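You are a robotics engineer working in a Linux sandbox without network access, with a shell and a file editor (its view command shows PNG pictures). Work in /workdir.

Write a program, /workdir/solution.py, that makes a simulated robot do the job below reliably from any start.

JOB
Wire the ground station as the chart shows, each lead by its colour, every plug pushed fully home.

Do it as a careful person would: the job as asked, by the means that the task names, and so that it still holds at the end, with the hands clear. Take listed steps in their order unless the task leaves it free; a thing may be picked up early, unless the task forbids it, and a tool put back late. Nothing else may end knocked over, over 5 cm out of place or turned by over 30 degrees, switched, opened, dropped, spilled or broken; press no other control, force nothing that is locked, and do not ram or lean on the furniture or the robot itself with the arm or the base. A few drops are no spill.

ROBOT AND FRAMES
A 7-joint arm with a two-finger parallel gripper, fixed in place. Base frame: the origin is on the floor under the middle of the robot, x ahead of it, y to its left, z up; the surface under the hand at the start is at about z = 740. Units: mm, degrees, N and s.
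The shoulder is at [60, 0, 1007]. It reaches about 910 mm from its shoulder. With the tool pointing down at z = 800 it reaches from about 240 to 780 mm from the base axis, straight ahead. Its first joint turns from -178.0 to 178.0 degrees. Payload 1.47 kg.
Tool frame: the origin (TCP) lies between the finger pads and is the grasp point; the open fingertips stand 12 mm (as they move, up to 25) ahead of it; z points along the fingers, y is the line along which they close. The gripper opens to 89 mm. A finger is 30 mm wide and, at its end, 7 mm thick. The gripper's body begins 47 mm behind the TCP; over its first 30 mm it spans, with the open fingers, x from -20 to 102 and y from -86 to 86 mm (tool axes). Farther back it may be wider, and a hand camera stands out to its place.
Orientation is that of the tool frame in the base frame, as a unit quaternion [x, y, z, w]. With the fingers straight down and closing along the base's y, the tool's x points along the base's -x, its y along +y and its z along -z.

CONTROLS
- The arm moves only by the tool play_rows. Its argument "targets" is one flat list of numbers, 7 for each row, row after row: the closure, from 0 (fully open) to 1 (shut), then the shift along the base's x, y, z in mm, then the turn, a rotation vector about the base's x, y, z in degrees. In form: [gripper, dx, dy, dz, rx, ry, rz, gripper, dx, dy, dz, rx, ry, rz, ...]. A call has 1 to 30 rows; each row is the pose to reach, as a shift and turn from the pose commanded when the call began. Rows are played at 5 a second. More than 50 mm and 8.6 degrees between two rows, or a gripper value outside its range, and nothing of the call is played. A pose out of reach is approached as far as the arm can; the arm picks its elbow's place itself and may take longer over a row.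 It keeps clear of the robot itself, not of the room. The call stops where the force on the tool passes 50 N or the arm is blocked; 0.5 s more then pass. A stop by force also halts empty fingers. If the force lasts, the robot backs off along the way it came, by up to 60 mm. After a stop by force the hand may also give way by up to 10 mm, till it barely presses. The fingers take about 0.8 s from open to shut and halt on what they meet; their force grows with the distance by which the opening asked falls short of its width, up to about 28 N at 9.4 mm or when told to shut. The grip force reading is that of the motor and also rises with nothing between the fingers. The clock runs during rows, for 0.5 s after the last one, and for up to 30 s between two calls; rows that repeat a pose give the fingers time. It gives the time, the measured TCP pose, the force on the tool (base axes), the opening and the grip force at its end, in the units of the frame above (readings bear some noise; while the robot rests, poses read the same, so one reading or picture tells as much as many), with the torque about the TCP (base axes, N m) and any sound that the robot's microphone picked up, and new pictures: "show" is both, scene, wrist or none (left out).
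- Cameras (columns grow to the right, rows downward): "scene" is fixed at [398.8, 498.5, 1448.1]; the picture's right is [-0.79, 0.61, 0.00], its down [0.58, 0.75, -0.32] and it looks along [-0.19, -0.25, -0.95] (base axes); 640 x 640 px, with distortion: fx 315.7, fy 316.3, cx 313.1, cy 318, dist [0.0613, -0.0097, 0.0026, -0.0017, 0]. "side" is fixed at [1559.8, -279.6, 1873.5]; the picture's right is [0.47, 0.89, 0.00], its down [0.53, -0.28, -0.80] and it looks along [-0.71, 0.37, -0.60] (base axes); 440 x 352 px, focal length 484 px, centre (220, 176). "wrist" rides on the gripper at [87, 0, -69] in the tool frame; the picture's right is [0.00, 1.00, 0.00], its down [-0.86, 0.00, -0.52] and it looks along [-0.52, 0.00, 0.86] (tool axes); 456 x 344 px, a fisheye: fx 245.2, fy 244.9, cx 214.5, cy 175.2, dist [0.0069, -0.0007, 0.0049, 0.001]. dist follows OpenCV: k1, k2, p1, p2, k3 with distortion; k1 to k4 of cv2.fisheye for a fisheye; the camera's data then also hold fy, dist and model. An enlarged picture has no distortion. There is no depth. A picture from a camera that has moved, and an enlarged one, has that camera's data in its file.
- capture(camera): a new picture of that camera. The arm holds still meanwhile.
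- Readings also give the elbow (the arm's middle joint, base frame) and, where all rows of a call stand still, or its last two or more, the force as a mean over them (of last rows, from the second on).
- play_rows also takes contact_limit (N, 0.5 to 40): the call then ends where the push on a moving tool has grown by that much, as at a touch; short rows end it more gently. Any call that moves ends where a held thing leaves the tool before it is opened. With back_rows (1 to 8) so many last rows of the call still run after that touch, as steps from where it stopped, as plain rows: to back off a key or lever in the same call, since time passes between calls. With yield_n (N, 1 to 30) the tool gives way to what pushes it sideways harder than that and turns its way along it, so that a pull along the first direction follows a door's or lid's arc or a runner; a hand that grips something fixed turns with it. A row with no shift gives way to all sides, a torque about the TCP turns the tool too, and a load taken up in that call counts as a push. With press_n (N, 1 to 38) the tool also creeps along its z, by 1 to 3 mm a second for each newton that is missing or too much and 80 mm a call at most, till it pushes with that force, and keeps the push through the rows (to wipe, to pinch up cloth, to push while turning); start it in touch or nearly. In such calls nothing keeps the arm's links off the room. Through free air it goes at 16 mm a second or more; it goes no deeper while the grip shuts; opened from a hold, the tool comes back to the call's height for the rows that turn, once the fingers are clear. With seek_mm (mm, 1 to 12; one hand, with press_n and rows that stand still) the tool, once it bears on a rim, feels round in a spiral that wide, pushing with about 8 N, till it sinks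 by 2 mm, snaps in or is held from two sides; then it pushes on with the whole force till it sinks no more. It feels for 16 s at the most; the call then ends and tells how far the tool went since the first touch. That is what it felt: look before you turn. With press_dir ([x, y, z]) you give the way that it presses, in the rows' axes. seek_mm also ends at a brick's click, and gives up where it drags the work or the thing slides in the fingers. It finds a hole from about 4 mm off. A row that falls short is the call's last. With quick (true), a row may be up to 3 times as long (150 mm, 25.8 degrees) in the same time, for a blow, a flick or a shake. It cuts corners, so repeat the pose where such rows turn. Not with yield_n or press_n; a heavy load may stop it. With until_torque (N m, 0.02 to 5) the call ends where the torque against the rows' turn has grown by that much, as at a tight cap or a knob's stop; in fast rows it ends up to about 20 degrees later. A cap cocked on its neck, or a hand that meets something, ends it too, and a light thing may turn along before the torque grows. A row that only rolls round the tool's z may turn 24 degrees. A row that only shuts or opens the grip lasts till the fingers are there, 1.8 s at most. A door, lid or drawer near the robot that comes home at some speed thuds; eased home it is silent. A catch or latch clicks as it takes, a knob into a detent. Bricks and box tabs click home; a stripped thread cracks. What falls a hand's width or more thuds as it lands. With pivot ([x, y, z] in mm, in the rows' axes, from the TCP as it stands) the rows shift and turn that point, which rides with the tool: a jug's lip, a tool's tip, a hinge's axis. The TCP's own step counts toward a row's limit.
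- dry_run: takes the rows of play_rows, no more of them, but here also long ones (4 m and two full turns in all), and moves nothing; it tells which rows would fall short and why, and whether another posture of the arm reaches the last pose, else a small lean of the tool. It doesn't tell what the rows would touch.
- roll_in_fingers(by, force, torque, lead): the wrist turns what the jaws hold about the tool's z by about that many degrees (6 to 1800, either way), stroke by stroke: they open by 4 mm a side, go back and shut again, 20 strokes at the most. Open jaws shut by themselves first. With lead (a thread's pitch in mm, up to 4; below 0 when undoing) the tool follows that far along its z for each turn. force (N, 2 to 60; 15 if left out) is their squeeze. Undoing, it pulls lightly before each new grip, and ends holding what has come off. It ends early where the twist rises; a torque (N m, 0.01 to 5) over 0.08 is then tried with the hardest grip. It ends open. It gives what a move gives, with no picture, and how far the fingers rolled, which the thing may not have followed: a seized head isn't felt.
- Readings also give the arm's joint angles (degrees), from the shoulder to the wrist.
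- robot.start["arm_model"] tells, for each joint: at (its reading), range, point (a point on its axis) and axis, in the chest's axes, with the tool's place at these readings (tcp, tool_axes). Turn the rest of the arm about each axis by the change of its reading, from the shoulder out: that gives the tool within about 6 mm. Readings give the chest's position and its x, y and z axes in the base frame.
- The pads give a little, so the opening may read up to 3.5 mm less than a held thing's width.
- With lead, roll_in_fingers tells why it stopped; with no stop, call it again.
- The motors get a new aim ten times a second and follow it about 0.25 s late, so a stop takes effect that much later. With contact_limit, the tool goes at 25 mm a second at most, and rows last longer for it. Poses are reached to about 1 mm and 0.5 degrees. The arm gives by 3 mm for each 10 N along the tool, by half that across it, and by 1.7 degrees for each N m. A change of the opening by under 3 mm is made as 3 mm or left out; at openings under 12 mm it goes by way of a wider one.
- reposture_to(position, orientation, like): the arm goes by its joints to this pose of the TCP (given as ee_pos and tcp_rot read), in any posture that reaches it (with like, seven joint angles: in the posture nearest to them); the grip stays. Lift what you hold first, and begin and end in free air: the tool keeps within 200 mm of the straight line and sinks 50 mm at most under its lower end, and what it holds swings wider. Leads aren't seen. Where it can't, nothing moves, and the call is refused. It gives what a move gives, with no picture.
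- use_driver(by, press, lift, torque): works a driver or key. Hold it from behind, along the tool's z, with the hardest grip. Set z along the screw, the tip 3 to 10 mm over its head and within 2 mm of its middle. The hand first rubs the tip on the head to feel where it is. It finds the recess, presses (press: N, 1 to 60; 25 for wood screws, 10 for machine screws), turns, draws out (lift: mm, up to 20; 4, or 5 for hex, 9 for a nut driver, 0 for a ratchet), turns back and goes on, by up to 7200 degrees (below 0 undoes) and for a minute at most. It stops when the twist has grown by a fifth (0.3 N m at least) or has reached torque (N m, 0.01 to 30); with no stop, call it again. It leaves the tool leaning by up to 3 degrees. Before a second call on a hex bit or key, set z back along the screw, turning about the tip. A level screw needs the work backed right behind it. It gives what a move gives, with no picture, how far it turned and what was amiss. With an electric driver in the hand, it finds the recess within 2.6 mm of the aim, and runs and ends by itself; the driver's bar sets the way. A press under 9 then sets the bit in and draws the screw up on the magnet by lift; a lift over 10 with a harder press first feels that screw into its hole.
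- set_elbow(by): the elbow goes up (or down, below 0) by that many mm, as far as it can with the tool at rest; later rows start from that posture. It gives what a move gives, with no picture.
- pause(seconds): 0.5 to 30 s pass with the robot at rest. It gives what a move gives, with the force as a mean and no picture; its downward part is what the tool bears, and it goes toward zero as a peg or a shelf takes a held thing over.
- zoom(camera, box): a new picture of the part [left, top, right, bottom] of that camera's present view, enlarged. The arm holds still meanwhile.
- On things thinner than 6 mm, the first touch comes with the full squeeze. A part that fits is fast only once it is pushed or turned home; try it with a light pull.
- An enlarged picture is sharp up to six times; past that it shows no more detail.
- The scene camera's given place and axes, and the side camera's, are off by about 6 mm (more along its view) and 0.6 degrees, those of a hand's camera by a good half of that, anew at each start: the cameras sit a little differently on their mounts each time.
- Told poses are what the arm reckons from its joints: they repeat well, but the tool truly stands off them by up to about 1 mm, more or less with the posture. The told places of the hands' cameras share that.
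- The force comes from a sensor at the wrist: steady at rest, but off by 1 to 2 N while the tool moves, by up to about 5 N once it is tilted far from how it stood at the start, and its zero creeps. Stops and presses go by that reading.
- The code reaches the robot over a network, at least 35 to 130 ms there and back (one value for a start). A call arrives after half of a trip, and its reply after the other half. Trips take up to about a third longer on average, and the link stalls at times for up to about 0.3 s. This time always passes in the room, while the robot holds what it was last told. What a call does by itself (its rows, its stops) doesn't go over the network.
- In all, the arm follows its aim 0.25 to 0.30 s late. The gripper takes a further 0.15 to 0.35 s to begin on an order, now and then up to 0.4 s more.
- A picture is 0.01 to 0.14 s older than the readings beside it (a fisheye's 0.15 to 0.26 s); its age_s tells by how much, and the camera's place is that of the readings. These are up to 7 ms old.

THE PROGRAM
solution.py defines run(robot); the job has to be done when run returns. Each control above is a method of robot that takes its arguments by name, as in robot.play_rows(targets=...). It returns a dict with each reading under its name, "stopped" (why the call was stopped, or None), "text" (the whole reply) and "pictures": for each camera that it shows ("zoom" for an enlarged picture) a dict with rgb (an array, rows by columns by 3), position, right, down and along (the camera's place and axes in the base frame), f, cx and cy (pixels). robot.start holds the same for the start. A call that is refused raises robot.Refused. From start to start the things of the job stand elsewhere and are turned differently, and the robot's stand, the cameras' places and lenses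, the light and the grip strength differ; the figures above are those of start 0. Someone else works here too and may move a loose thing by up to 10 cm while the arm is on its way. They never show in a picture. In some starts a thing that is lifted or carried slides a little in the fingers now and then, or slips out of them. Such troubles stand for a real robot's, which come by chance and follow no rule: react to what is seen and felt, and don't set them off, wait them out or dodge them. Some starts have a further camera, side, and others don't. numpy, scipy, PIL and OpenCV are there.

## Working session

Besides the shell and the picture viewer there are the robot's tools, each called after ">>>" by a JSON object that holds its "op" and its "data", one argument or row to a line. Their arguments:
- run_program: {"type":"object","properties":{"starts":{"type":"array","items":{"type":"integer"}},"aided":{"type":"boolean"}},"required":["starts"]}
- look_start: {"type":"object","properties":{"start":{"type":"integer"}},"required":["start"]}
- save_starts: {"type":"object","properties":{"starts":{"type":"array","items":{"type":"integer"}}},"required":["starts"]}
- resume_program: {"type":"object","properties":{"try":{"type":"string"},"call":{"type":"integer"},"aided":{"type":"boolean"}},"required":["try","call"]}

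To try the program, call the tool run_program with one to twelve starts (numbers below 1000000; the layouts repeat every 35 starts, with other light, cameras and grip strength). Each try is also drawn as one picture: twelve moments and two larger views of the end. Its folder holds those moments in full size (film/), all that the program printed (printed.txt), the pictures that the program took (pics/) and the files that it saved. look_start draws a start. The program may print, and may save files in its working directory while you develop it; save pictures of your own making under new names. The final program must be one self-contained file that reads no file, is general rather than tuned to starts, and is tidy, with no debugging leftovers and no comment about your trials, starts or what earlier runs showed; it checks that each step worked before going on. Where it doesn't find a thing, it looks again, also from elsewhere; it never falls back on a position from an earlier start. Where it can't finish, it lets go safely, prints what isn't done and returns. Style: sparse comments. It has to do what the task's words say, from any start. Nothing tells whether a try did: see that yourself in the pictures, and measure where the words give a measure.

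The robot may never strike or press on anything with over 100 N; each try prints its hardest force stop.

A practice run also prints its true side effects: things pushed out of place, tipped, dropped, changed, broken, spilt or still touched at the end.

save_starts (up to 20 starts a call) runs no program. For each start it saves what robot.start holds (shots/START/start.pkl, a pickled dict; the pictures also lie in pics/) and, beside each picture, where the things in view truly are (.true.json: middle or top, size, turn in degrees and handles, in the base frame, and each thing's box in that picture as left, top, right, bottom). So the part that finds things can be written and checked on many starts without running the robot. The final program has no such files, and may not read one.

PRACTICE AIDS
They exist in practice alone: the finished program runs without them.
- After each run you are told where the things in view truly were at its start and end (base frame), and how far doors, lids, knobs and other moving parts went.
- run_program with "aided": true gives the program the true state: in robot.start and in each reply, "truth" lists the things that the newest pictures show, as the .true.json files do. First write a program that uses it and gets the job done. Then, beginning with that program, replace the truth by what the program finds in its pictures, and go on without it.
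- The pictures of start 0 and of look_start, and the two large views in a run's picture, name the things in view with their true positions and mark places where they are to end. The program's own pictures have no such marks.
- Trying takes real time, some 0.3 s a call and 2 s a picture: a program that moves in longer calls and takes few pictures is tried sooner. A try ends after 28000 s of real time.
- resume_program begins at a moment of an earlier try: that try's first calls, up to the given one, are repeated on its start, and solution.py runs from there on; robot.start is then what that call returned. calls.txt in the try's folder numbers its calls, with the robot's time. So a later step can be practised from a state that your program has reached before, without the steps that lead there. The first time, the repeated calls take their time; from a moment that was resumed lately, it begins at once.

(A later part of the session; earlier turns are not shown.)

View /workdir/tmp/m310.png

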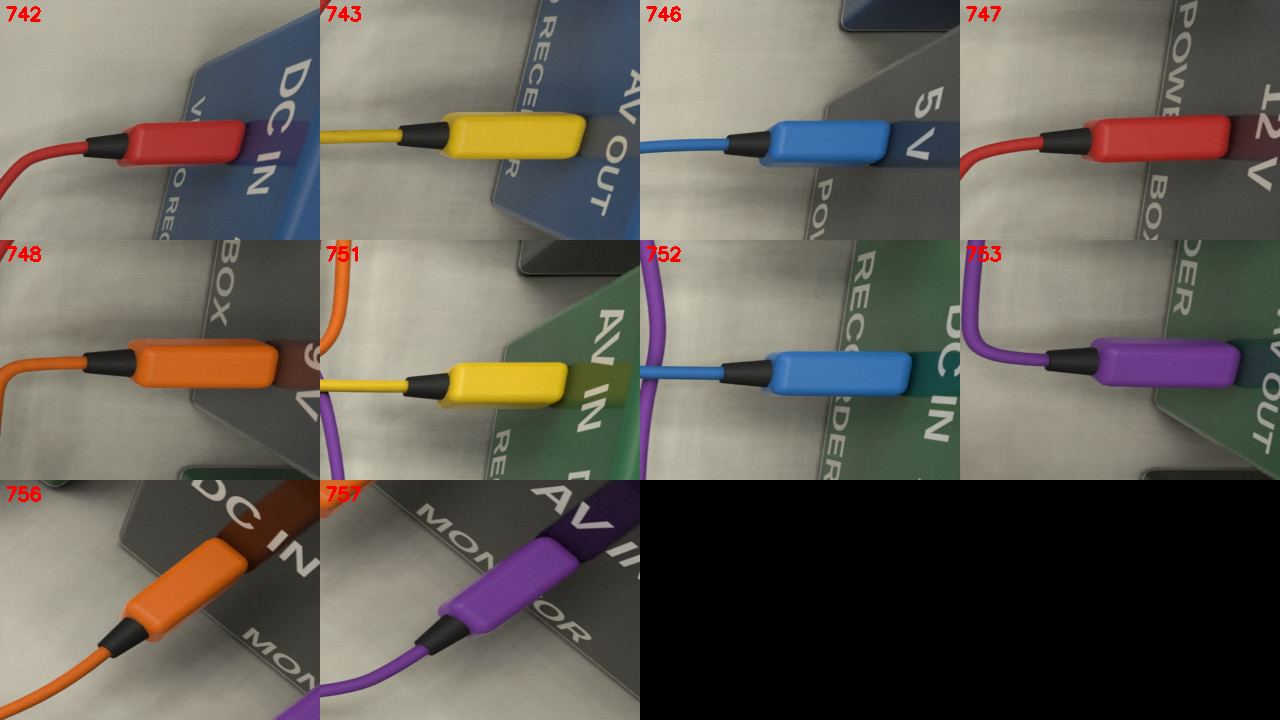

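>>> {"op": "run_program", "data": {
  "starts": [312,313,314,315,316,317,318,319,320,321,322,323]
}}

```text
start 312: the program ran to its end; ended at 878 s after 576 calls; force stops 0; side effects: none; picture: runs/055_start312/film.png
truly, at the start (base frame, mm): red lead middle [156.0, 343.0, 743.0]; red plug middle [-87.0, 339.0, 746.0], turned 91.0 degrees; red plug middle [399.0, 348.0, 746.0], turned -89.0 degrees; yellow lead middle [392.0, 430.0, 743.0]; yellow plug middle [147.0, 417.0, 746.0], turned 93.0 degrees; yellow plug middle [636.0, 443.0, 746.0], turned -87.0 degrees; blue lead middle [127.0, 446.0, 743.0]; blue plug middle [-110.0, 401.0, 746.0], turned 106.0 degrees; blue plug middle [358.0, 514.0, 748.0], turned -69.0 degrees; orange lead middle [337.0, 503.0, 743.0]; orange plug middle [94.0, 496.0, 746.0], turned 92.0 degrees; orange plug middle [579.0, 510.0, 746.0], turned -87.0 degrees; purple lead middle [188.0, 473.0, 744.0]; purple plug middle [-56.0, 493.0, 746.0], turned 86.0 degrees; purple plug middle [431.0, 471.0, 746.0], turned -81.0 degrees
truly, at the end (base frame, mm): red lead middle [99.0, 415.0, 757.0]; red plug middle [-20.0, 525.0, 780.0], turned 0.0 degrees; red plug middle [160.0, 525.0, 780.0], turned 1.0 degrees; yellow lead middle [174.0, 417.0, 757.0]; yellow plug middle [30.0, 527.0, 780.0], turned 0.0 degrees; yellow plug middle [284.0, 527.0, 780.0], turned 0.0 degrees; blue lead middle [195.0, 417.0, 757.0]; blue plug middle [112.0, 525.0, 780.0], turned 0.0 degrees; blue plug middle [332.0, 525.0, 780.0], turned 0.0 degrees; orange lead middle [303.0, 429.0, 757.0]; orange plug middle [207.0, 525.0, 780.0], turned -1.0 degrees; orange plug middle [462.0, 525.0, 780.0], turned -143.0 degrees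; purple lead middle [388.0, 431.0, 759.0]; purple plug middle [380.0, 527.0, 780.0], turned -1.0 degrees; purple plug middle [512.0, 527.0, 780.0], turned 0.0 degrees
All leads are plugged in as the chart shows.

start 313: the program ran to its end; ended at 1109 s after 725 calls; force stops 0; side effects: none; picture: runs/055_start313/film.png
truly, at the start (base frame, mm): red lead middle [218.0, 300.0, 743.0]; red plug middle [-24.0, 304.0, 746.0], turned 89.0 degrees; red plug middle [461.0, 297.0, 746.0], turned -91.0 degrees; yellow lead middle [313.0, 373.0, 744.0]; yellow plug middle [75.0, 317.0, 746.0], turned 98.0 degrees; yellow plug middle [551.0, 429.0, 746.0], turned -79.0 degrees; blue lead middle [239.0, 333.0, 743.0]; blue plug middle [-3.0, 324.0, 746.0], turned 96.0 degrees; blue plug middle [482.0, 335.0, 746.0], turned -90.0 degrees; orange lead middle [323.0, 359.0, 743.0]; orange plug middle [83.0, 372.0, 747.0], turned 97.0 degrees; orange plug middle [563.0, 357.0, 746.0], turned -82.0 degrees; purple lead middle [118.0, 369.0, 743.0]; purple plug middle [-119.0, 304.0, 746.0], turned 105.0 degrees; purple plug middle [355.0, 431.0, 746.0], turned -75.0 degrees
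truly, at the end (base frame, mm): red lead middle [112.0, 373.0, 760.0]; red plug middle [-20.0, 475.0, 780.0], turned 0.0 degrees; red plug middle [160.0, 475.0, 780.0], turned 1.0 degrees; yellow lead middle [168.0, 365.0, 762.0]; yellow plug middle [30.0, 477.0, 780.0], turned 0.0 degrees; yellow plug middle [284.0, 477.0, 780.0], turned 0.0 degrees; blue lead middle [233.0, 375.0, 763.0]; blue plug middle [112.0, 475.0, 780.0], turned 0.0 degrees; blue plug middle [332.0, 475.0, 779.0], turned 0.0 degrees; orange lead middle [331.0, 370.0, 758.0]; orange plug middle [208.0, 475.0, 780.0], turned 0.0 degrees; orange plug middle [462.0, 475.0, 780.0], turned 1.0 degrees; purple lead middle [390.0, 379.0, 762.0]; purple plug middle [380.0, 477.0, 780.0], turned -1.0 degrees; purple plug middle [512.0, 477.0, 780.0], turned 0.0 degrees
All leads are plugged in as the chart shows.

start 314: the program ran to its end; ended at 1062 s after 716 calls; force stops 0; side effects: none; picture: runs/055_start314/film.png
truly, at the start (base frame, mm): red lead middle [167.0, 378.0, 743.0]; red plug middle [-75.0, 388.0, 746.0], turned 88.0 degrees; red plug middle [410.0, 369.0, 746.0], turned -92.0 degrees; yellow lead middle [473.0, 539.0, 743.0]; yellow plug middle [229.0, 549.0, 746.0], turned 88.0 degrees; yellow plug middle [717.0, 530.0, 746.0], turned -88.0 degrees; blue lead middle [350.0, 507.0, 744.0]; blue plug middle [118.0, 442.0, 746.0], turned 94.0 degrees; blue plug middle [581.0, 581.0, 746.0], turned -78.0 degrees; orange lead middle [377.0, 455.0, 744.0]; orange plug middle [144.0, 505.0, 746.0], turned 72.0 degrees; orange plug middle [614.0, 474.0, 746.0], turned -79.0 degrees; purple lead middle [174.0, 571.0, 743.0]; purple plug middle [-70.0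, 597.0, 746.0], turned 82.0 degrees; purple plug middle [418.0, 569.0, 746.0], turned -84.0 degrees
truly, at the end (base frame, mm): red lead middle [122.0, 453.0, 758.0]; red plug middle [30.0, 575.0, 780.0], turned 0.0 degrees; red plug middle [210.0, 575.0, 780.0], turned 0.0 degrees; yellow lead middle [237.0, 487.0, 760.0]; yellow plug middle [80.0, 577.0, 780.0], turned 0.0 degrees; yellow plug middle [334.0, 577.0, 780.0], turned 0.0 degrees; blue lead middle [307.0, 483.0, 758.0]; blue plug middle [162.0, 575.0, 780.0], turned 1.0 degrees; blue plug middle [382.0, 575.0, 779.0], turned 0.0 degrees; orange lead middle [388.0, 473.0, 758.0]; orange plug middle [259.0, 575.0, 780.0], turned 2.0 degrees; orange plug middle [512.0, 575.0, 780.0], turned 0.0 degrees; purple lead middle [425.0, 497.0, 765.0]; purple plug middle [429.0, 577.0, 780.0], turned -1.0 degrees; purple plug middle [562.0, 577.0, 780.0], turned 0.0 degrees
All leads are plugged in as the chart shows.

start 315: the program ran to its end; ended at 928 s after 610 calls; force stops 0; side effects: none; picture: runs/055_start315/film.png
truly, at the start (base frame, mm): red lead middle [265.0, 430.0, 743.0]; red plug middle [23.0, 415.0, 746.0], turned 94.0 degrees; red plug middle [507.0, 450.0, 747.0], turned -83.0 degrees; yellow lead middle [339.0, 290.0, 743.0]; yellow plug middle [94.0, 307.0, 746.0], turned 86.0 degrees; yellow plug middle [583.0, 273.0, 746.0], turned -94.0 degrees; blue lead middle [259.0, 346.0, 743.0]; blue plug middle [17.0, 338.0, 746.0], turned 92.0 degrees; blue plug middle [502.0, 354.0, 746.0], turned -88.0 degrees; orange lead middle [493.0, 418.0, 743.0]; orange plug middle [250.0, 415.0, 746.0], turned 93.0 degrees; orange plug middle [735.0, 412.0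, 746.0], turned -92.0 degrees; purple lead middle [359.0, 443.0, 743.0]; purple plug middle [114.0, 450.0, 746.0], turned 89.0 degrees; purple plug middle [603.0, 438.0, 746.0], turned -85.0 degrees
truly, at the end (base frame, mm): red lead middle [246.0, 370.0, 757.0]; red plug middle [130.0, 475.0, 780.0], turned 0.0 degrees; red plug middle [310.0, 475.0, 780.0], turned 1.0 degrees; yellow lead middle [342.0, 385.0, 761.0]; yellow plug middle [180.0, 477.0, 780.0], turned 1.0 degrees; yellow plug middle [434.0, 477.0, 780.0], turned 1.0 degrees; blue lead middle [372.0, 357.0, 757.0]; blue plug middle [262.0, 475.0, 780.0], turned 0.0 degrees; blue plug middle [482.0, 475.0, 780.0], turned 0.0 degrees; orange lead middle [502.0, 376.0, 757.0]; orange plug middle [358.0, 475.0, 780.0], turned 0.0 degrees; orange plug middle [612.0, 475.0, 780.0], turned 0.0 degrees; purple lead middle [564.0, 370.0, 757.0]; purple plug middle [530.0, 477.0, 780.0], turned -1.0 degrees; purple plug middle [662.0, 477.0, 780.0], turned 0.0 degrees
All leads are plugged in as the chart shows.

start 316: the program ran to its end; ended at 877 s after 585 calls; force stops 0; side effects: none; picture: runs/055_start316/film.png
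truly, at the start (base frame, mm): red lead middle [242.0, -314.0, 743.0]; red plug middle [255.0, -72.0, 746.0], turned -3.0 degrees; red plug middle [228.0, -556.0, 746.0], turned 177.0 degrees; yellow lead middle [296.0, -388.0, 744.0]; yellow plug middle [320.0, -145.0, 746.0], turned -11.0 degrees; yellow plug middle [297.0, -632.0, 746.0], turned -179.0 degrees; blue lead middle [285.0, -217.0, 743.0]; blue plug middle [264.0, 25.0, 746.0], turned 4.0 degrees; blue plug middle [306.0, -459.0, 746.0], turned -175.0 degrees; orange lead middle [361.0, -432.0, 743.0]; orange plug middle [377.0, -189.0, 746.0], turned -4.0 degrees; orange plug middle [344.0, -674.0, 746.0], turned 176.0 degrees; purple lead middle [392.0, -258.0, 743.0]; purple plug middle [381.0, -13.0, 746.0], turned 3.0 degrees; purple plug middle [402.0, -503.0, 746.0], turned -178.0 degrees
truly, at the end (base frame, mm): red lead middle [303.0, -172.0, 757.0]; red plug middle [425.0, -80.0, 780.0], turned -90.0 degrees; red plug middle [425.0, -260.0, 780.0], turned -90.0 degrees; yellow lead middle [323.0, -283.0, 759.0]; yellow plug middle [427.0, -130.0, 780.0], turned -90.0 degrees; yellow plug middle [427.0, -384.0, 780.0], turned -90.0 degrees; blue lead middle [307.0, -315.0, 758.0]; blue plug middle [425.0, -212.0, 780.0], turned -90.0 degrees; blue plug middle [424.0, -432.0, 780.0], turned -90.0 degrees; orange lead middle [316.0, -443.0, 756.0]; orange plug middle [425.0, -308.0, 780.0], turned -90.0 degrees; orange plug middle [425.0, -562.0, 780.0], turned -89.0 degrees; purple lead middle [325.0, -494.0, 759.0]; purple plug middle [427.0, -480.0, 780.0], turned -91.0 degrees; purple plug middle [427.0, -612.0, 780.0], turned -90.0 degrees
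All leads are plugged in as the chart shows.

start 317: the program ran to its end; ended at 953 s after 600 calls; force stops 0; side effects: none; picture: runs/055_start317/film.png
truly, at the start (base frame, mm): red lead middle [255.0, 359.0, 743.0]; red plug middle [13.0, 371.0, 746.0], turned 85.0 degrees; red plug middle [498.0, 350.0, 746.0], turned -93.0 degrees; yellow lead middle [379.0, 382.0, 743.0]; yellow plug middle [134.0, 375.0, 746.0], turned 95.0 degrees; yellow plug middle [623.0, 388.0, 746.0], turned -88.0 degrees; blue lead middle [146.0, 433.0, 743.0]; blue plug middle [-95.0, 460.0, 746.0], turned 86.0 degrees; blue plug middle [387.0, 405.0, 746.0], turned -96.0 degrees; orange lead middle [336.0, 417.0, 745.0]; orange plug middle [105.0, 347.0, 747.0], turned 110.0 degrees; orange plug middle [575.0, 446.0, 746.0], turned -89.0 degrees; purple lead middle [190.0, 475.0, 744.0]; purple plug middle [-41.0, 408.0, 747.0], turned 109.0 degrees; purple plug middle [430.0, 485.0, 746.0], turned -87.0 degrees
truly, at the end (base frame, mm): red lead middle [70.0, 423.0, 757.0]; red plug middle [30.0, 525.0, 780.0], turned 0.0 degrees; red plug middle [209.0, 524.0, 780.0], turned -2.0 degrees; yellow lead middle [200.0, 425.0, 755.0]; yellow plug middle [80.0, 527.0, 780.0], turned 0.0 degrees; yellow plug middle [334.0, 527.0, 780.0], turned 0.0 degrees; blue lead middle [244.0, 418.0, 757.0]; blue plug middle [162.0, 525.0, 780.0], turned 0.0 degrees; blue plug middle [382.0, 525.0, 780.0], turned 0.0 degrees; orange lead middle [399.0, 420.0, 757.0]; orange plug middle [258.0, 525.0, 780.0], turned 0.0 degrees; orange plug middle [512.0, 525.0, 780.0], turned 90.0 degrees; purple lead middle [431.0, 444.0, 762.0]; purple plug middle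 [430.0, 527.0, 780.0], turned -1.0 degrees; purple plug middle [562.0, 527.0, 780.0], turned 0.0 degrees
All leads are plugged in as the chart shows.

start 318: the program ran to its end; ended at 2134 s after 1450 calls; force stops 0; side effects: none; picture: runs/055_start318/film.png
truly, at the start (base frame, mm): red lead middle [167.0, 333.0, 743.0]; red plug middle [-75.0, 332.0, 746.0], turned 91.0 degrees; red plug middle [410.0, 335.0, 746.0], turned -90.0 degrees; yellow lead middle [342.0, 512.0, 743.0]; yellow plug middle [98.0, 500.0, 746.0], turned 98.0 degrees; yellow plug middle [587.0, 524.0, 746.0], turned -87.0 degrees; blue lead middle [73.0, 510.0, 744.0]; blue plug middle [-166.0, 545.0, 746.0], turned 82.0 degrees; blue plug middle [310.0, 462.0, 746.0], turned -95.0 degrees; orange lead middle [243.0, 434.0, 743.0]; orange plug middle [1.0, 429.0, 746.0], turned 91.0 degrees; orange plug middle [486.0, 438.0, 746.0], turned -89.0 degrees; purple lead middle [99.0, 461.0, 743.0]; purple plug middle [-143.0, 430.0, 746.0], turned 100.0 degrees; purple plug middle [334.0, 521.0, 746.0], turned -69.0 degrees
truly, at the end (base frame, mm): red lead middle [20.0, 402.0, 757.0]; red plug middle [-69.0, 524.0, 779.0], turned 2.0 degrees; red plug middle [110.0, 525.0, 780.0], turned 0.0 degrees; yellow lead middle [140.0, 462.0, 763.0]; yellow plug middle [-20.0, 527.0, 780.0], turned 0.0 degrees; yellow plug middle [234.0, 527.0, 780.0], turned 0.0 degrees; blue lead middle [87.0, 487.0, 773.0]; blue plug middle [-55.0, 524.0, 799.0], turned 89.0 degrees; blue plug middle [281.0, 525.0, 780.0], turned -1.0 degrees; orange lead middle [291.0, 413.0, 757.0]; orange plug middle [158.0, 525.0, 779.0], turned 0.0 degrees; orange plug middle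 [412.0, 525.0, 780.0], turned 0.0 degrees; purple lead middle [319.0, 476.0, 765.0]; purple plug middle [330.0, 527.0, 780.0], turned -1.0 degrees; purple plug middle [462.0, 527.0, 780.0], turned -1.0 degrees
Not done: blue plug in power box 5 V

start 319: the program ran to its end; ended at 1082 s after 694 calls; force stops 0; side effects: none; picture: runs/055_start319/film.png
truly, at the start (base frame, mm): red lead middle [240.0, -141.0, 743.0]; red plug middle [239.0, 102.0, 746.0], turned 0.0 degrees; red plug middle [241.0, -383.0, 746.0], turned -180.0 degrees; yellow lead middle [280.0, -283.0, 743.0]; yellow plug middle [283.0, -38.0, 746.0], turned -1.0 degrees; yellow plug middle [276.0, -528.0, 746.0], turned 179.0 degrees; blue lead middle [368.0, -54.0, 743.0]; blue plug middle [413.0, 184.0, 746.0], turned -13.0 degrees; blue plug middle [311.0, -290.0, 746.0], turned 167.0 degrees; orange lead middle [397.0, -271.0, 743.0]; orange plug middle [409.0, -29.0, 746.0], turned -3.0 degrees; orange plug middle [385.0, -514.0, 746.0], turned 177.0 degrees; purple lead middle [338.0, -127.0, 744.0]; purple plug middle [293.0, 108.0, 746.0], turned -4.0 degrees; purple plug middle [370.0, -361.0, 746.0], turned 166.0 degrees
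truly, at the end (base frame, mm): red lead middle [323.0, -67.0, 758.0]; red plug middle [425.0, 70.0, 780.0], turned -89.0 degrees; red plug middle [425.0, -110.0, 780.0], turned -89.0 degrees; yellow lead middle [312.0, -110.0, 758.0]; yellow plug middle [427.0, 20.0, 780.0], turned -90.0 degrees; yellow plug middle [427.0, -234.0, 780.0], turned -90.0 degrees; blue lead middle [318.0, -147.0, 757.0]; blue plug middle [425.0, -62.0, 780.0], turned -90.0 degrees; blue plug middle [425.0, -282.0, 780.0], turned -90.0 degrees; orange lead middle [322.0, -262.0, 758.0]; orange plug middle [425.0, -158.0, 780.0], turned -91.0 degrees; orange plug middle [425.0, -412.0, 780.0], turned -90.0 degrees; purple lead middle [310.0, -386.0, 754.0]; purple plug middle [427.0, -330.0, 780.0], turned -90.0 degrees; purple plug middle [427.0, -462.0, 780.0], turned -90.0 degrees
All leads are plugged in as the chart shows.

start 320: the program ran to its end; ended at 1402 s after 879 calls; force stops 0; side effects: none; picture: runs/055_start320/film.png
truly, at the start (base frame, mm): red lead middle [290.0, 291.0, 743.0]; red plug middle [48.0, 305.0, 746.0], turned 87.0 degrees; red plug middle [532.0, 277.0, 746.0], turned -93.0 degrees; yellow lead middle [482.0, 404.0, 744.0]; yellow plug middle [245.0, 468.0, 747.0], turned 73.0 degrees; yellow plug middle [721.0, 352.0, 746.0], turned -102.0 degrees; blue lead middle [364.0, 336.0, 743.0]; blue plug middle [122.0, 325.0, 746.0], turned 93.0 degrees; blue plug middle [606.0, 347.0, 746.0], turned -87.0 degrees; orange lead middle [407.0, 441.0, 743.0]; orange plug middle [165.0, 434.0, 747.0], turned 98.0 degrees; orange plug middle [649.0, 431.0, 746.0], turned -92.0 degrees; purple lead middle [248.0, 446.0,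 743.0]; purple plug middle [5.0, 468.0, 746.0], turned 85.0 degrees; purple plug middle [492.0, 424.0, 746.0], turned -95.0 degrees
truly, at the end (base frame, mm): red lead middle [176.0, 354.0, 760.0]; red plug middle [80.0, 475.0, 780.0], turned 0.0 degrees; red plug middle [260.0, 475.0, 780.0], turned 0.0 degrees; yellow lead middle [292.0, 384.0, 760.0]; yellow plug middle [130.0, 477.0, 780.0], turned 0.0 degrees; yellow plug middle [384.0, 477.0, 780.0], turned 0.0 degrees; blue lead middle [270.0, 404.0, 767.0]; blue plug middle [212.0, 475.0, 780.0], turned 0.0 degrees; blue plug middle [431.0, 474.0, 780.0], turned -2.0 degrees; orange lead middle [436.0, 370.0, 757.0]; orange plug middle [308.0, 475.0, 780.0], turned 0.0 degrees; orange plug middle [561.0, 475.0, 780.0], turned -1.0 degrees; purple lead middle [495.0, 371.0, 759.0]; purple plug middle [480.0, 477.0, 780.0], turned 0.0 degrees; purple plug middle [612.0, 477.0, 780.0], turned 0.0 degrees
All leads are plugged in as the chart shows.

start 321: the program ran to its end; ended at 1165 s after 718 calls; force stops 0; side effects: none; picture: runs/055_start321/film.png
truly, at the start (base frame, mm): red lead middle [206.0, 332.0, 743.0]; red plug middle [-37.0, 331.0, 746.0], turned 90.0 degrees; red plug middle [449.0, 332.0, 746.0], turned -90.0 degrees; yellow lead middle [431.0, 438.0, 743.0]; yellow plug middle [195.0, 501.0, 747.0], turned 76.0 degrees; yellow plug middle [670.0, 387.0, 746.0], turned -104.0 degrees; blue lead middle [252.0, 423.0, 743.0]; blue plug middle [10.0, 434.0, 746.0], turned 87.0 degrees; blue plug middle [495.0, 412.0, 746.0], turned -93.0 degrees; orange lead middle [346.0, 469.0, 744.0]; orange plug middle [107.0, 437.0, 749.0], turned 104.0 degrees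; orange plug middle [585.0, 449.0, 746.0], turned -104.0 degrees; purple lead middle [198.0, 487.0, 743.0]; purple plug middle [-46.0, 484.0, 746.0], turned 92.0 degrees; purple plug middle [443.0, 491.0, 746.0], turned -94.0 degrees
truly, at the end (base frame, mm): red lead middle [151.0, 414.0, 756.0]; red plug middle [30.0, 525.0, 780.0], turned 0.0 degrees; red plug middle [210.0, 525.0, 780.0], turned 0.0 degrees; yellow lead middle [208.0, 434.0, 759.0]; yellow plug middle [80.0, 527.0, 780.0], turned 0.0 degrees; yellow plug middle [334.0, 527.0, 780.0], turned 1.0 degrees; blue lead middle [302.0, 418.0, 758.0]; blue plug middle [162.0, 525.0, 780.0], turned 1.0 degrees; blue plug middle [382.0, 525.0, 780.0], turned 0.0 degrees; orange lead middle [360.0, 430.0, 763.0]; orange plug middle [257.0, 525.0, 780.0], turned -1.0 degrees; orange plug middle [512.0, 525.0, 780.0], turned 0.0 degrees; purple lead middle [436.0, 442.0, 762.0]; purple plug middle [430.0, 527.0, 780.0], turned 0.0 degrees; purple plug middle [562.0, 527.0, 780.0], turned 0.0 degrees
All leads are plugged in as the chart shows.

start 322: the program ran to its end; ended at 998 s after 667 calls; force stops 0; side effects: none; picture: runs/055_start322/film.png
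truly, at the start (base frame, mm): red lead middle [145.0, 411.0, 743.0]; red plug middle [-98.0, 406.0, 746.0], turned 91.0 degrees; red plug middle [387.0, 415.0, 746.0], turned -89.0 degrees; yellow lead middle [408.0, 365.0, 743.0]; yellow plug middle [163.0, 361.0, 746.0], turned 91.0 degrees; yellow plug middle [653.0, 370.0, 746.0], turned -89.0 degrees; blue lead middle [164.0, 485.0, 743.0]; blue plug middle [-79.0, 491.0, 746.0], turned 89.0 degrees; blue plug middle [406.0, 480.0, 746.0], turned -91.0 degrees; orange lead middle [368.0, 434.0, 743.0]; orange plug middle [125.0, 445.0, 746.0], turned 87.0 degrees; orange plug middle [610.0, 423.0, 746.0], turned -93.0 degrees; purple lead middle [238.0, 510.0, 743.0]; purple plug middle [-7.0, 515.0, 746.0], turned 89.0 degrees; purple plug middle [483.0, 505.0, 746.0], turned -91.0 degrees
truly, at the end (base frame, mm): red lead middle [119.0, 402.0, 758.0]; red plug middle [30.0, 524.0, 780.0], turned 0.0 degrees; red plug middle [210.0, 525.0, 780.0], turned 0.0 degrees; yellow lead middle [187.0, 419.0, 757.0]; yellow plug middle [80.0, 527.0, 780.0], turned 1.0 degrees; yellow plug middle [334.0, 527.0, 780.0], turned 0.0 degrees; blue lead middle [223.0, 446.0, 757.0]; blue plug middle [161.0, 524.0, 780.0], turned -3.0 degrees; blue plug middle [381.0, 525.0, 780.0], turned -1.0 degrees; orange lead middle [385.0, 413.0, 756.0]; orange plug middle [258.0, 525.0, 779.0], turned 1.0 degrees; orange plug middle [512.0, 525.0, 780.0], turned 0.0 degrees; purple lead middle [426.0, 463.0, 764.0]; purple plug middle [430.0, 527.0, 780.0], turned 0.0 degrees; purple plug middle [562.0, 527.0, 780.0], turned 0.0 degrees
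All leads are plugged in as the chart shows.

start 323: the program ran to its end; ended at 1130 s after 723 calls; force stops 0; side effects: none; picture: runs/055_start323/film.png
truly, at the start (base frame, mm): red lead middle [239.0, 303.0, 743.0]; red plug middle [-3.0, 318.0, 746.0], turned 86.0 degrees; red plug middle [482.0, 292.0, 746.0], turned -93.0 degrees; yellow lead middle [392.0, 308.0, 743.0]; yellow plug middle [147.0, 318.0, 746.0], turned 87.0 degrees; yellow plug middle [636.0, 298.0, 746.0], turned -92.0 degrees; blue lead middle [342.0, 438.0, 743.0]; blue plug middle [99.0, 452.0, 746.0], turned 87.0 degrees; blue plug middle [584.0, 425.0, 746.0], turned -93.0 degrees; orange lead middle [323.0, 365.0, 743.0]; orange plug middle [83.0, 389.0, 747.0], turned 81.0 degrees; orange plug middle [565.0, 367.0, 746.0], turned -92.0 degrees; purple lead middle [234.0, 388.0, 743.0]; purple plug middle [-8.0, 360.0, 746.0], turned 92.0 degrees; purple plug middle [478.0, 399.0, 746.0], turned -88.0 degrees
truly, at the end (base frame, mm): red lead middle [118.0, 353.0, 757.0]; red plug middle [30.0, 475.0, 780.0], turned 0.0 degrees; red plug middle [210.0, 475.0, 779.0], turned 0.0 degrees; yellow lead middle [186.0, 379.0, 754.0]; yellow plug middle [80.0, 477.0, 780.0], turned 0.0 degrees; yellow plug middle [334.0, 477.0, 780.0], turned 0.0 degrees; blue lead middle [325.0, 399.0, 757.0]; blue plug middle [162.0, 475.0, 780.0], turned -5.0 degrees; blue plug middle [382.0, 475.0, 780.0], turned 1.0 degrees; orange lead middle [388.0, 379.0, 756.0]; orange plug middle [258.0, 474.0, 780.0], turned 0.0 degrees; orange plug middle [512.0, 474.0, 779.0], turned -1.0 degrees; purple lead middle [450.0, 397.0, 761.0]; purple plug middle [430.0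, 477.0, 780.0], turned 0.0 degrees; purple plug middle [562.0, 477.0, 780.0], turned 0.0 degrees
All leads are plugged in as the chart shows.
```

```bash
cd /workdir && md5sum solution.py && cat runs/055_start318/printed.txt && wc -l src/*.py && cat build.sh && cat debug.py | head -120
```

```text
4c32aa3d5762482b521b52f77aaf44ab  solution.py
Not done: blue plug in power box 5 V
  120 src/00_head.py
  146 src/10_view.py
   68 src/20_kin.py
  287 src/30_arm.py
  174 src/40_station.py
  120 src/50_plugs.py
  187 src/60_grasp.py
  111 src/62_tug.py
   85 src/65_order.py
  558 src/70_job.py
 1856 total
#!/bin/bash
cd /workdir
python3 - "$@" <<'P'
import glob,sys
parts=[open(f).read().strip('\n') for f in sorted(glob.glob('src/*.py'))]+[open(f).read().strip('\n') for f in sys.argv[1:]]
open('solution.py','w').write('\n\n\n'.join(parts)+'\n')
P
python3 -m py_compile solution.py && wc -l solution.py
import pickle as _pk, time as _time
_LOG = []
_ARM = [None]
_OUT = open('trace.txt', 'w')
def _plain(x):
    return round(float(x), 2) if isinstance(x, (float, np.floating)) else tuple(map(_plain, x)) if isinstance(x, tuple) else x
def _say(*a):
    print(*map(_plain, a), file=_OUT, flush=True)
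def trace(*a):
    _say('.', *a)
def keep(tag, **kw):
    kw = {k: ({a: b for a, b in vars(v).items() if a in ('centre', 'axes', 'colour', 'place')} if isinstance(v, (View, Plug)) else v) for k, v in kw.items()}
    _LOG.append((tag, kw))
def _state():
    s = _ARM[0].planner.station
    return s and (*s.origin[:2], s.facing, set(s.filled))
class _Spy:
    def __init__(s, r): s._r = r; s.start = r.start; s.Refused = r.Refused; s.n = 0; s.clock = 0
    def __getattr__(s, name):
        f = getattr(s._r, name)
        def call(**kw):
            try: rep = f(**kw)
            except s._r.Refused as e:
                _say('   refused', name, str(e)[:80], np.round(kw.get('position', [])), np.round(kw.get('like', []))); raise
            s.n += 1; s.clock = rep.get('clock', s.clock)
            st = _ARM[0].planner.station
            where = rep.get('ee_pos') and (st.local(np.array(rep['ee_pos'])).round(1) if st else rep['ee_pos'])
            if name == 'reposture_to': _say('   #%d %.0fs rp' % (s.n, s.clock), where, np.round(rep['joint angles']).astype(int), 'dq %.0f' % np.abs(np.array(rep['joint angles']) - kw['like']).max(), np.round(kw['like']) if np.abs(np.array(rep['joint angles']) - kw['like']).max() > 12 else '', rep['stopped'] or '', rep.get('heard', ''))
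            if name == 'play_rows': _say('   #%d %.0fs rows' % (s.n, s.clock), where, rep.get('mean force', rep['wrist_force']), rep['opening'], np.round(rep['joint angles']).astype(int), (rep['stopped'] or '').replace('the force on the tool ','').replace('changed by as much as was asked','touch').split(';')[0][:60], rep.get('heard', ''))
            if rep.get('heard') and 'snap' not in rep['heard']: _say('. HEARD', s.n, rep['heard'])
            if name == 'dry_run' and 'short' in rep['text']: _say('   dry', rep['text'][:200].replace('\n', ' '))
            if name in ('capture', 'zoom'):
                a = _ARM[0]
                _say('   #%d pic' % s.n)
                (s.n < 25 or len(a.planner.station.filled) == 10 or name == 'zoom' and a.p[2] < 990) and keep('pic', n=s.n, pic=list(rep['pictures'].values())[0], p=a.p, R=a.R, fix=a.fix, opening=a.opening, station=_state())
            return rep
        return call
_init = Arm.__init__
def _spy_init(self, robot):
    _ARM[0] = self; _init(self, robot)
Arm.__init__ = _spy_init
_overlook = Job.overlook
def _spy_overlook(self, stands):
    wide, enlarged = _overlook(self, stands)
    if len(stands) > 1: self.views = wide + enlarged
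    return wide, enlarged
Job.overlook = _spy_overlook
_survey = Job.survey
def _spy_survey(self):
    plugs = _survey(self)
    trace('survey #%d' % self.arm.robot.n, sorted(self.station.filled), len(plugs))
    keep('survey', n=self.arm.robot.n, pics=[v.picture for v in self.views[:2]], fix=self.arm.fix, station=_state(), plugs=[(p.colour, p.centre, p.heading) for p in plugs])
    return plugs
Job.survey = _spy_survey
_run = run
def run(robot):
    t = _time.time(); c = _time.process_time()
    np.set_printoptions(precision=1, suppress=True, linewidth=200)
    spy = _Spy(robot)
    try: _run(spy)
    finally:
        _pk.dump(_LOG, open('log.pkl', 'wb'))
        _say('. real %.0f s, cpu %.0f s, sim %.0f s' % (_time.time() - t, _time.process_time() - c, spy.clock))
```

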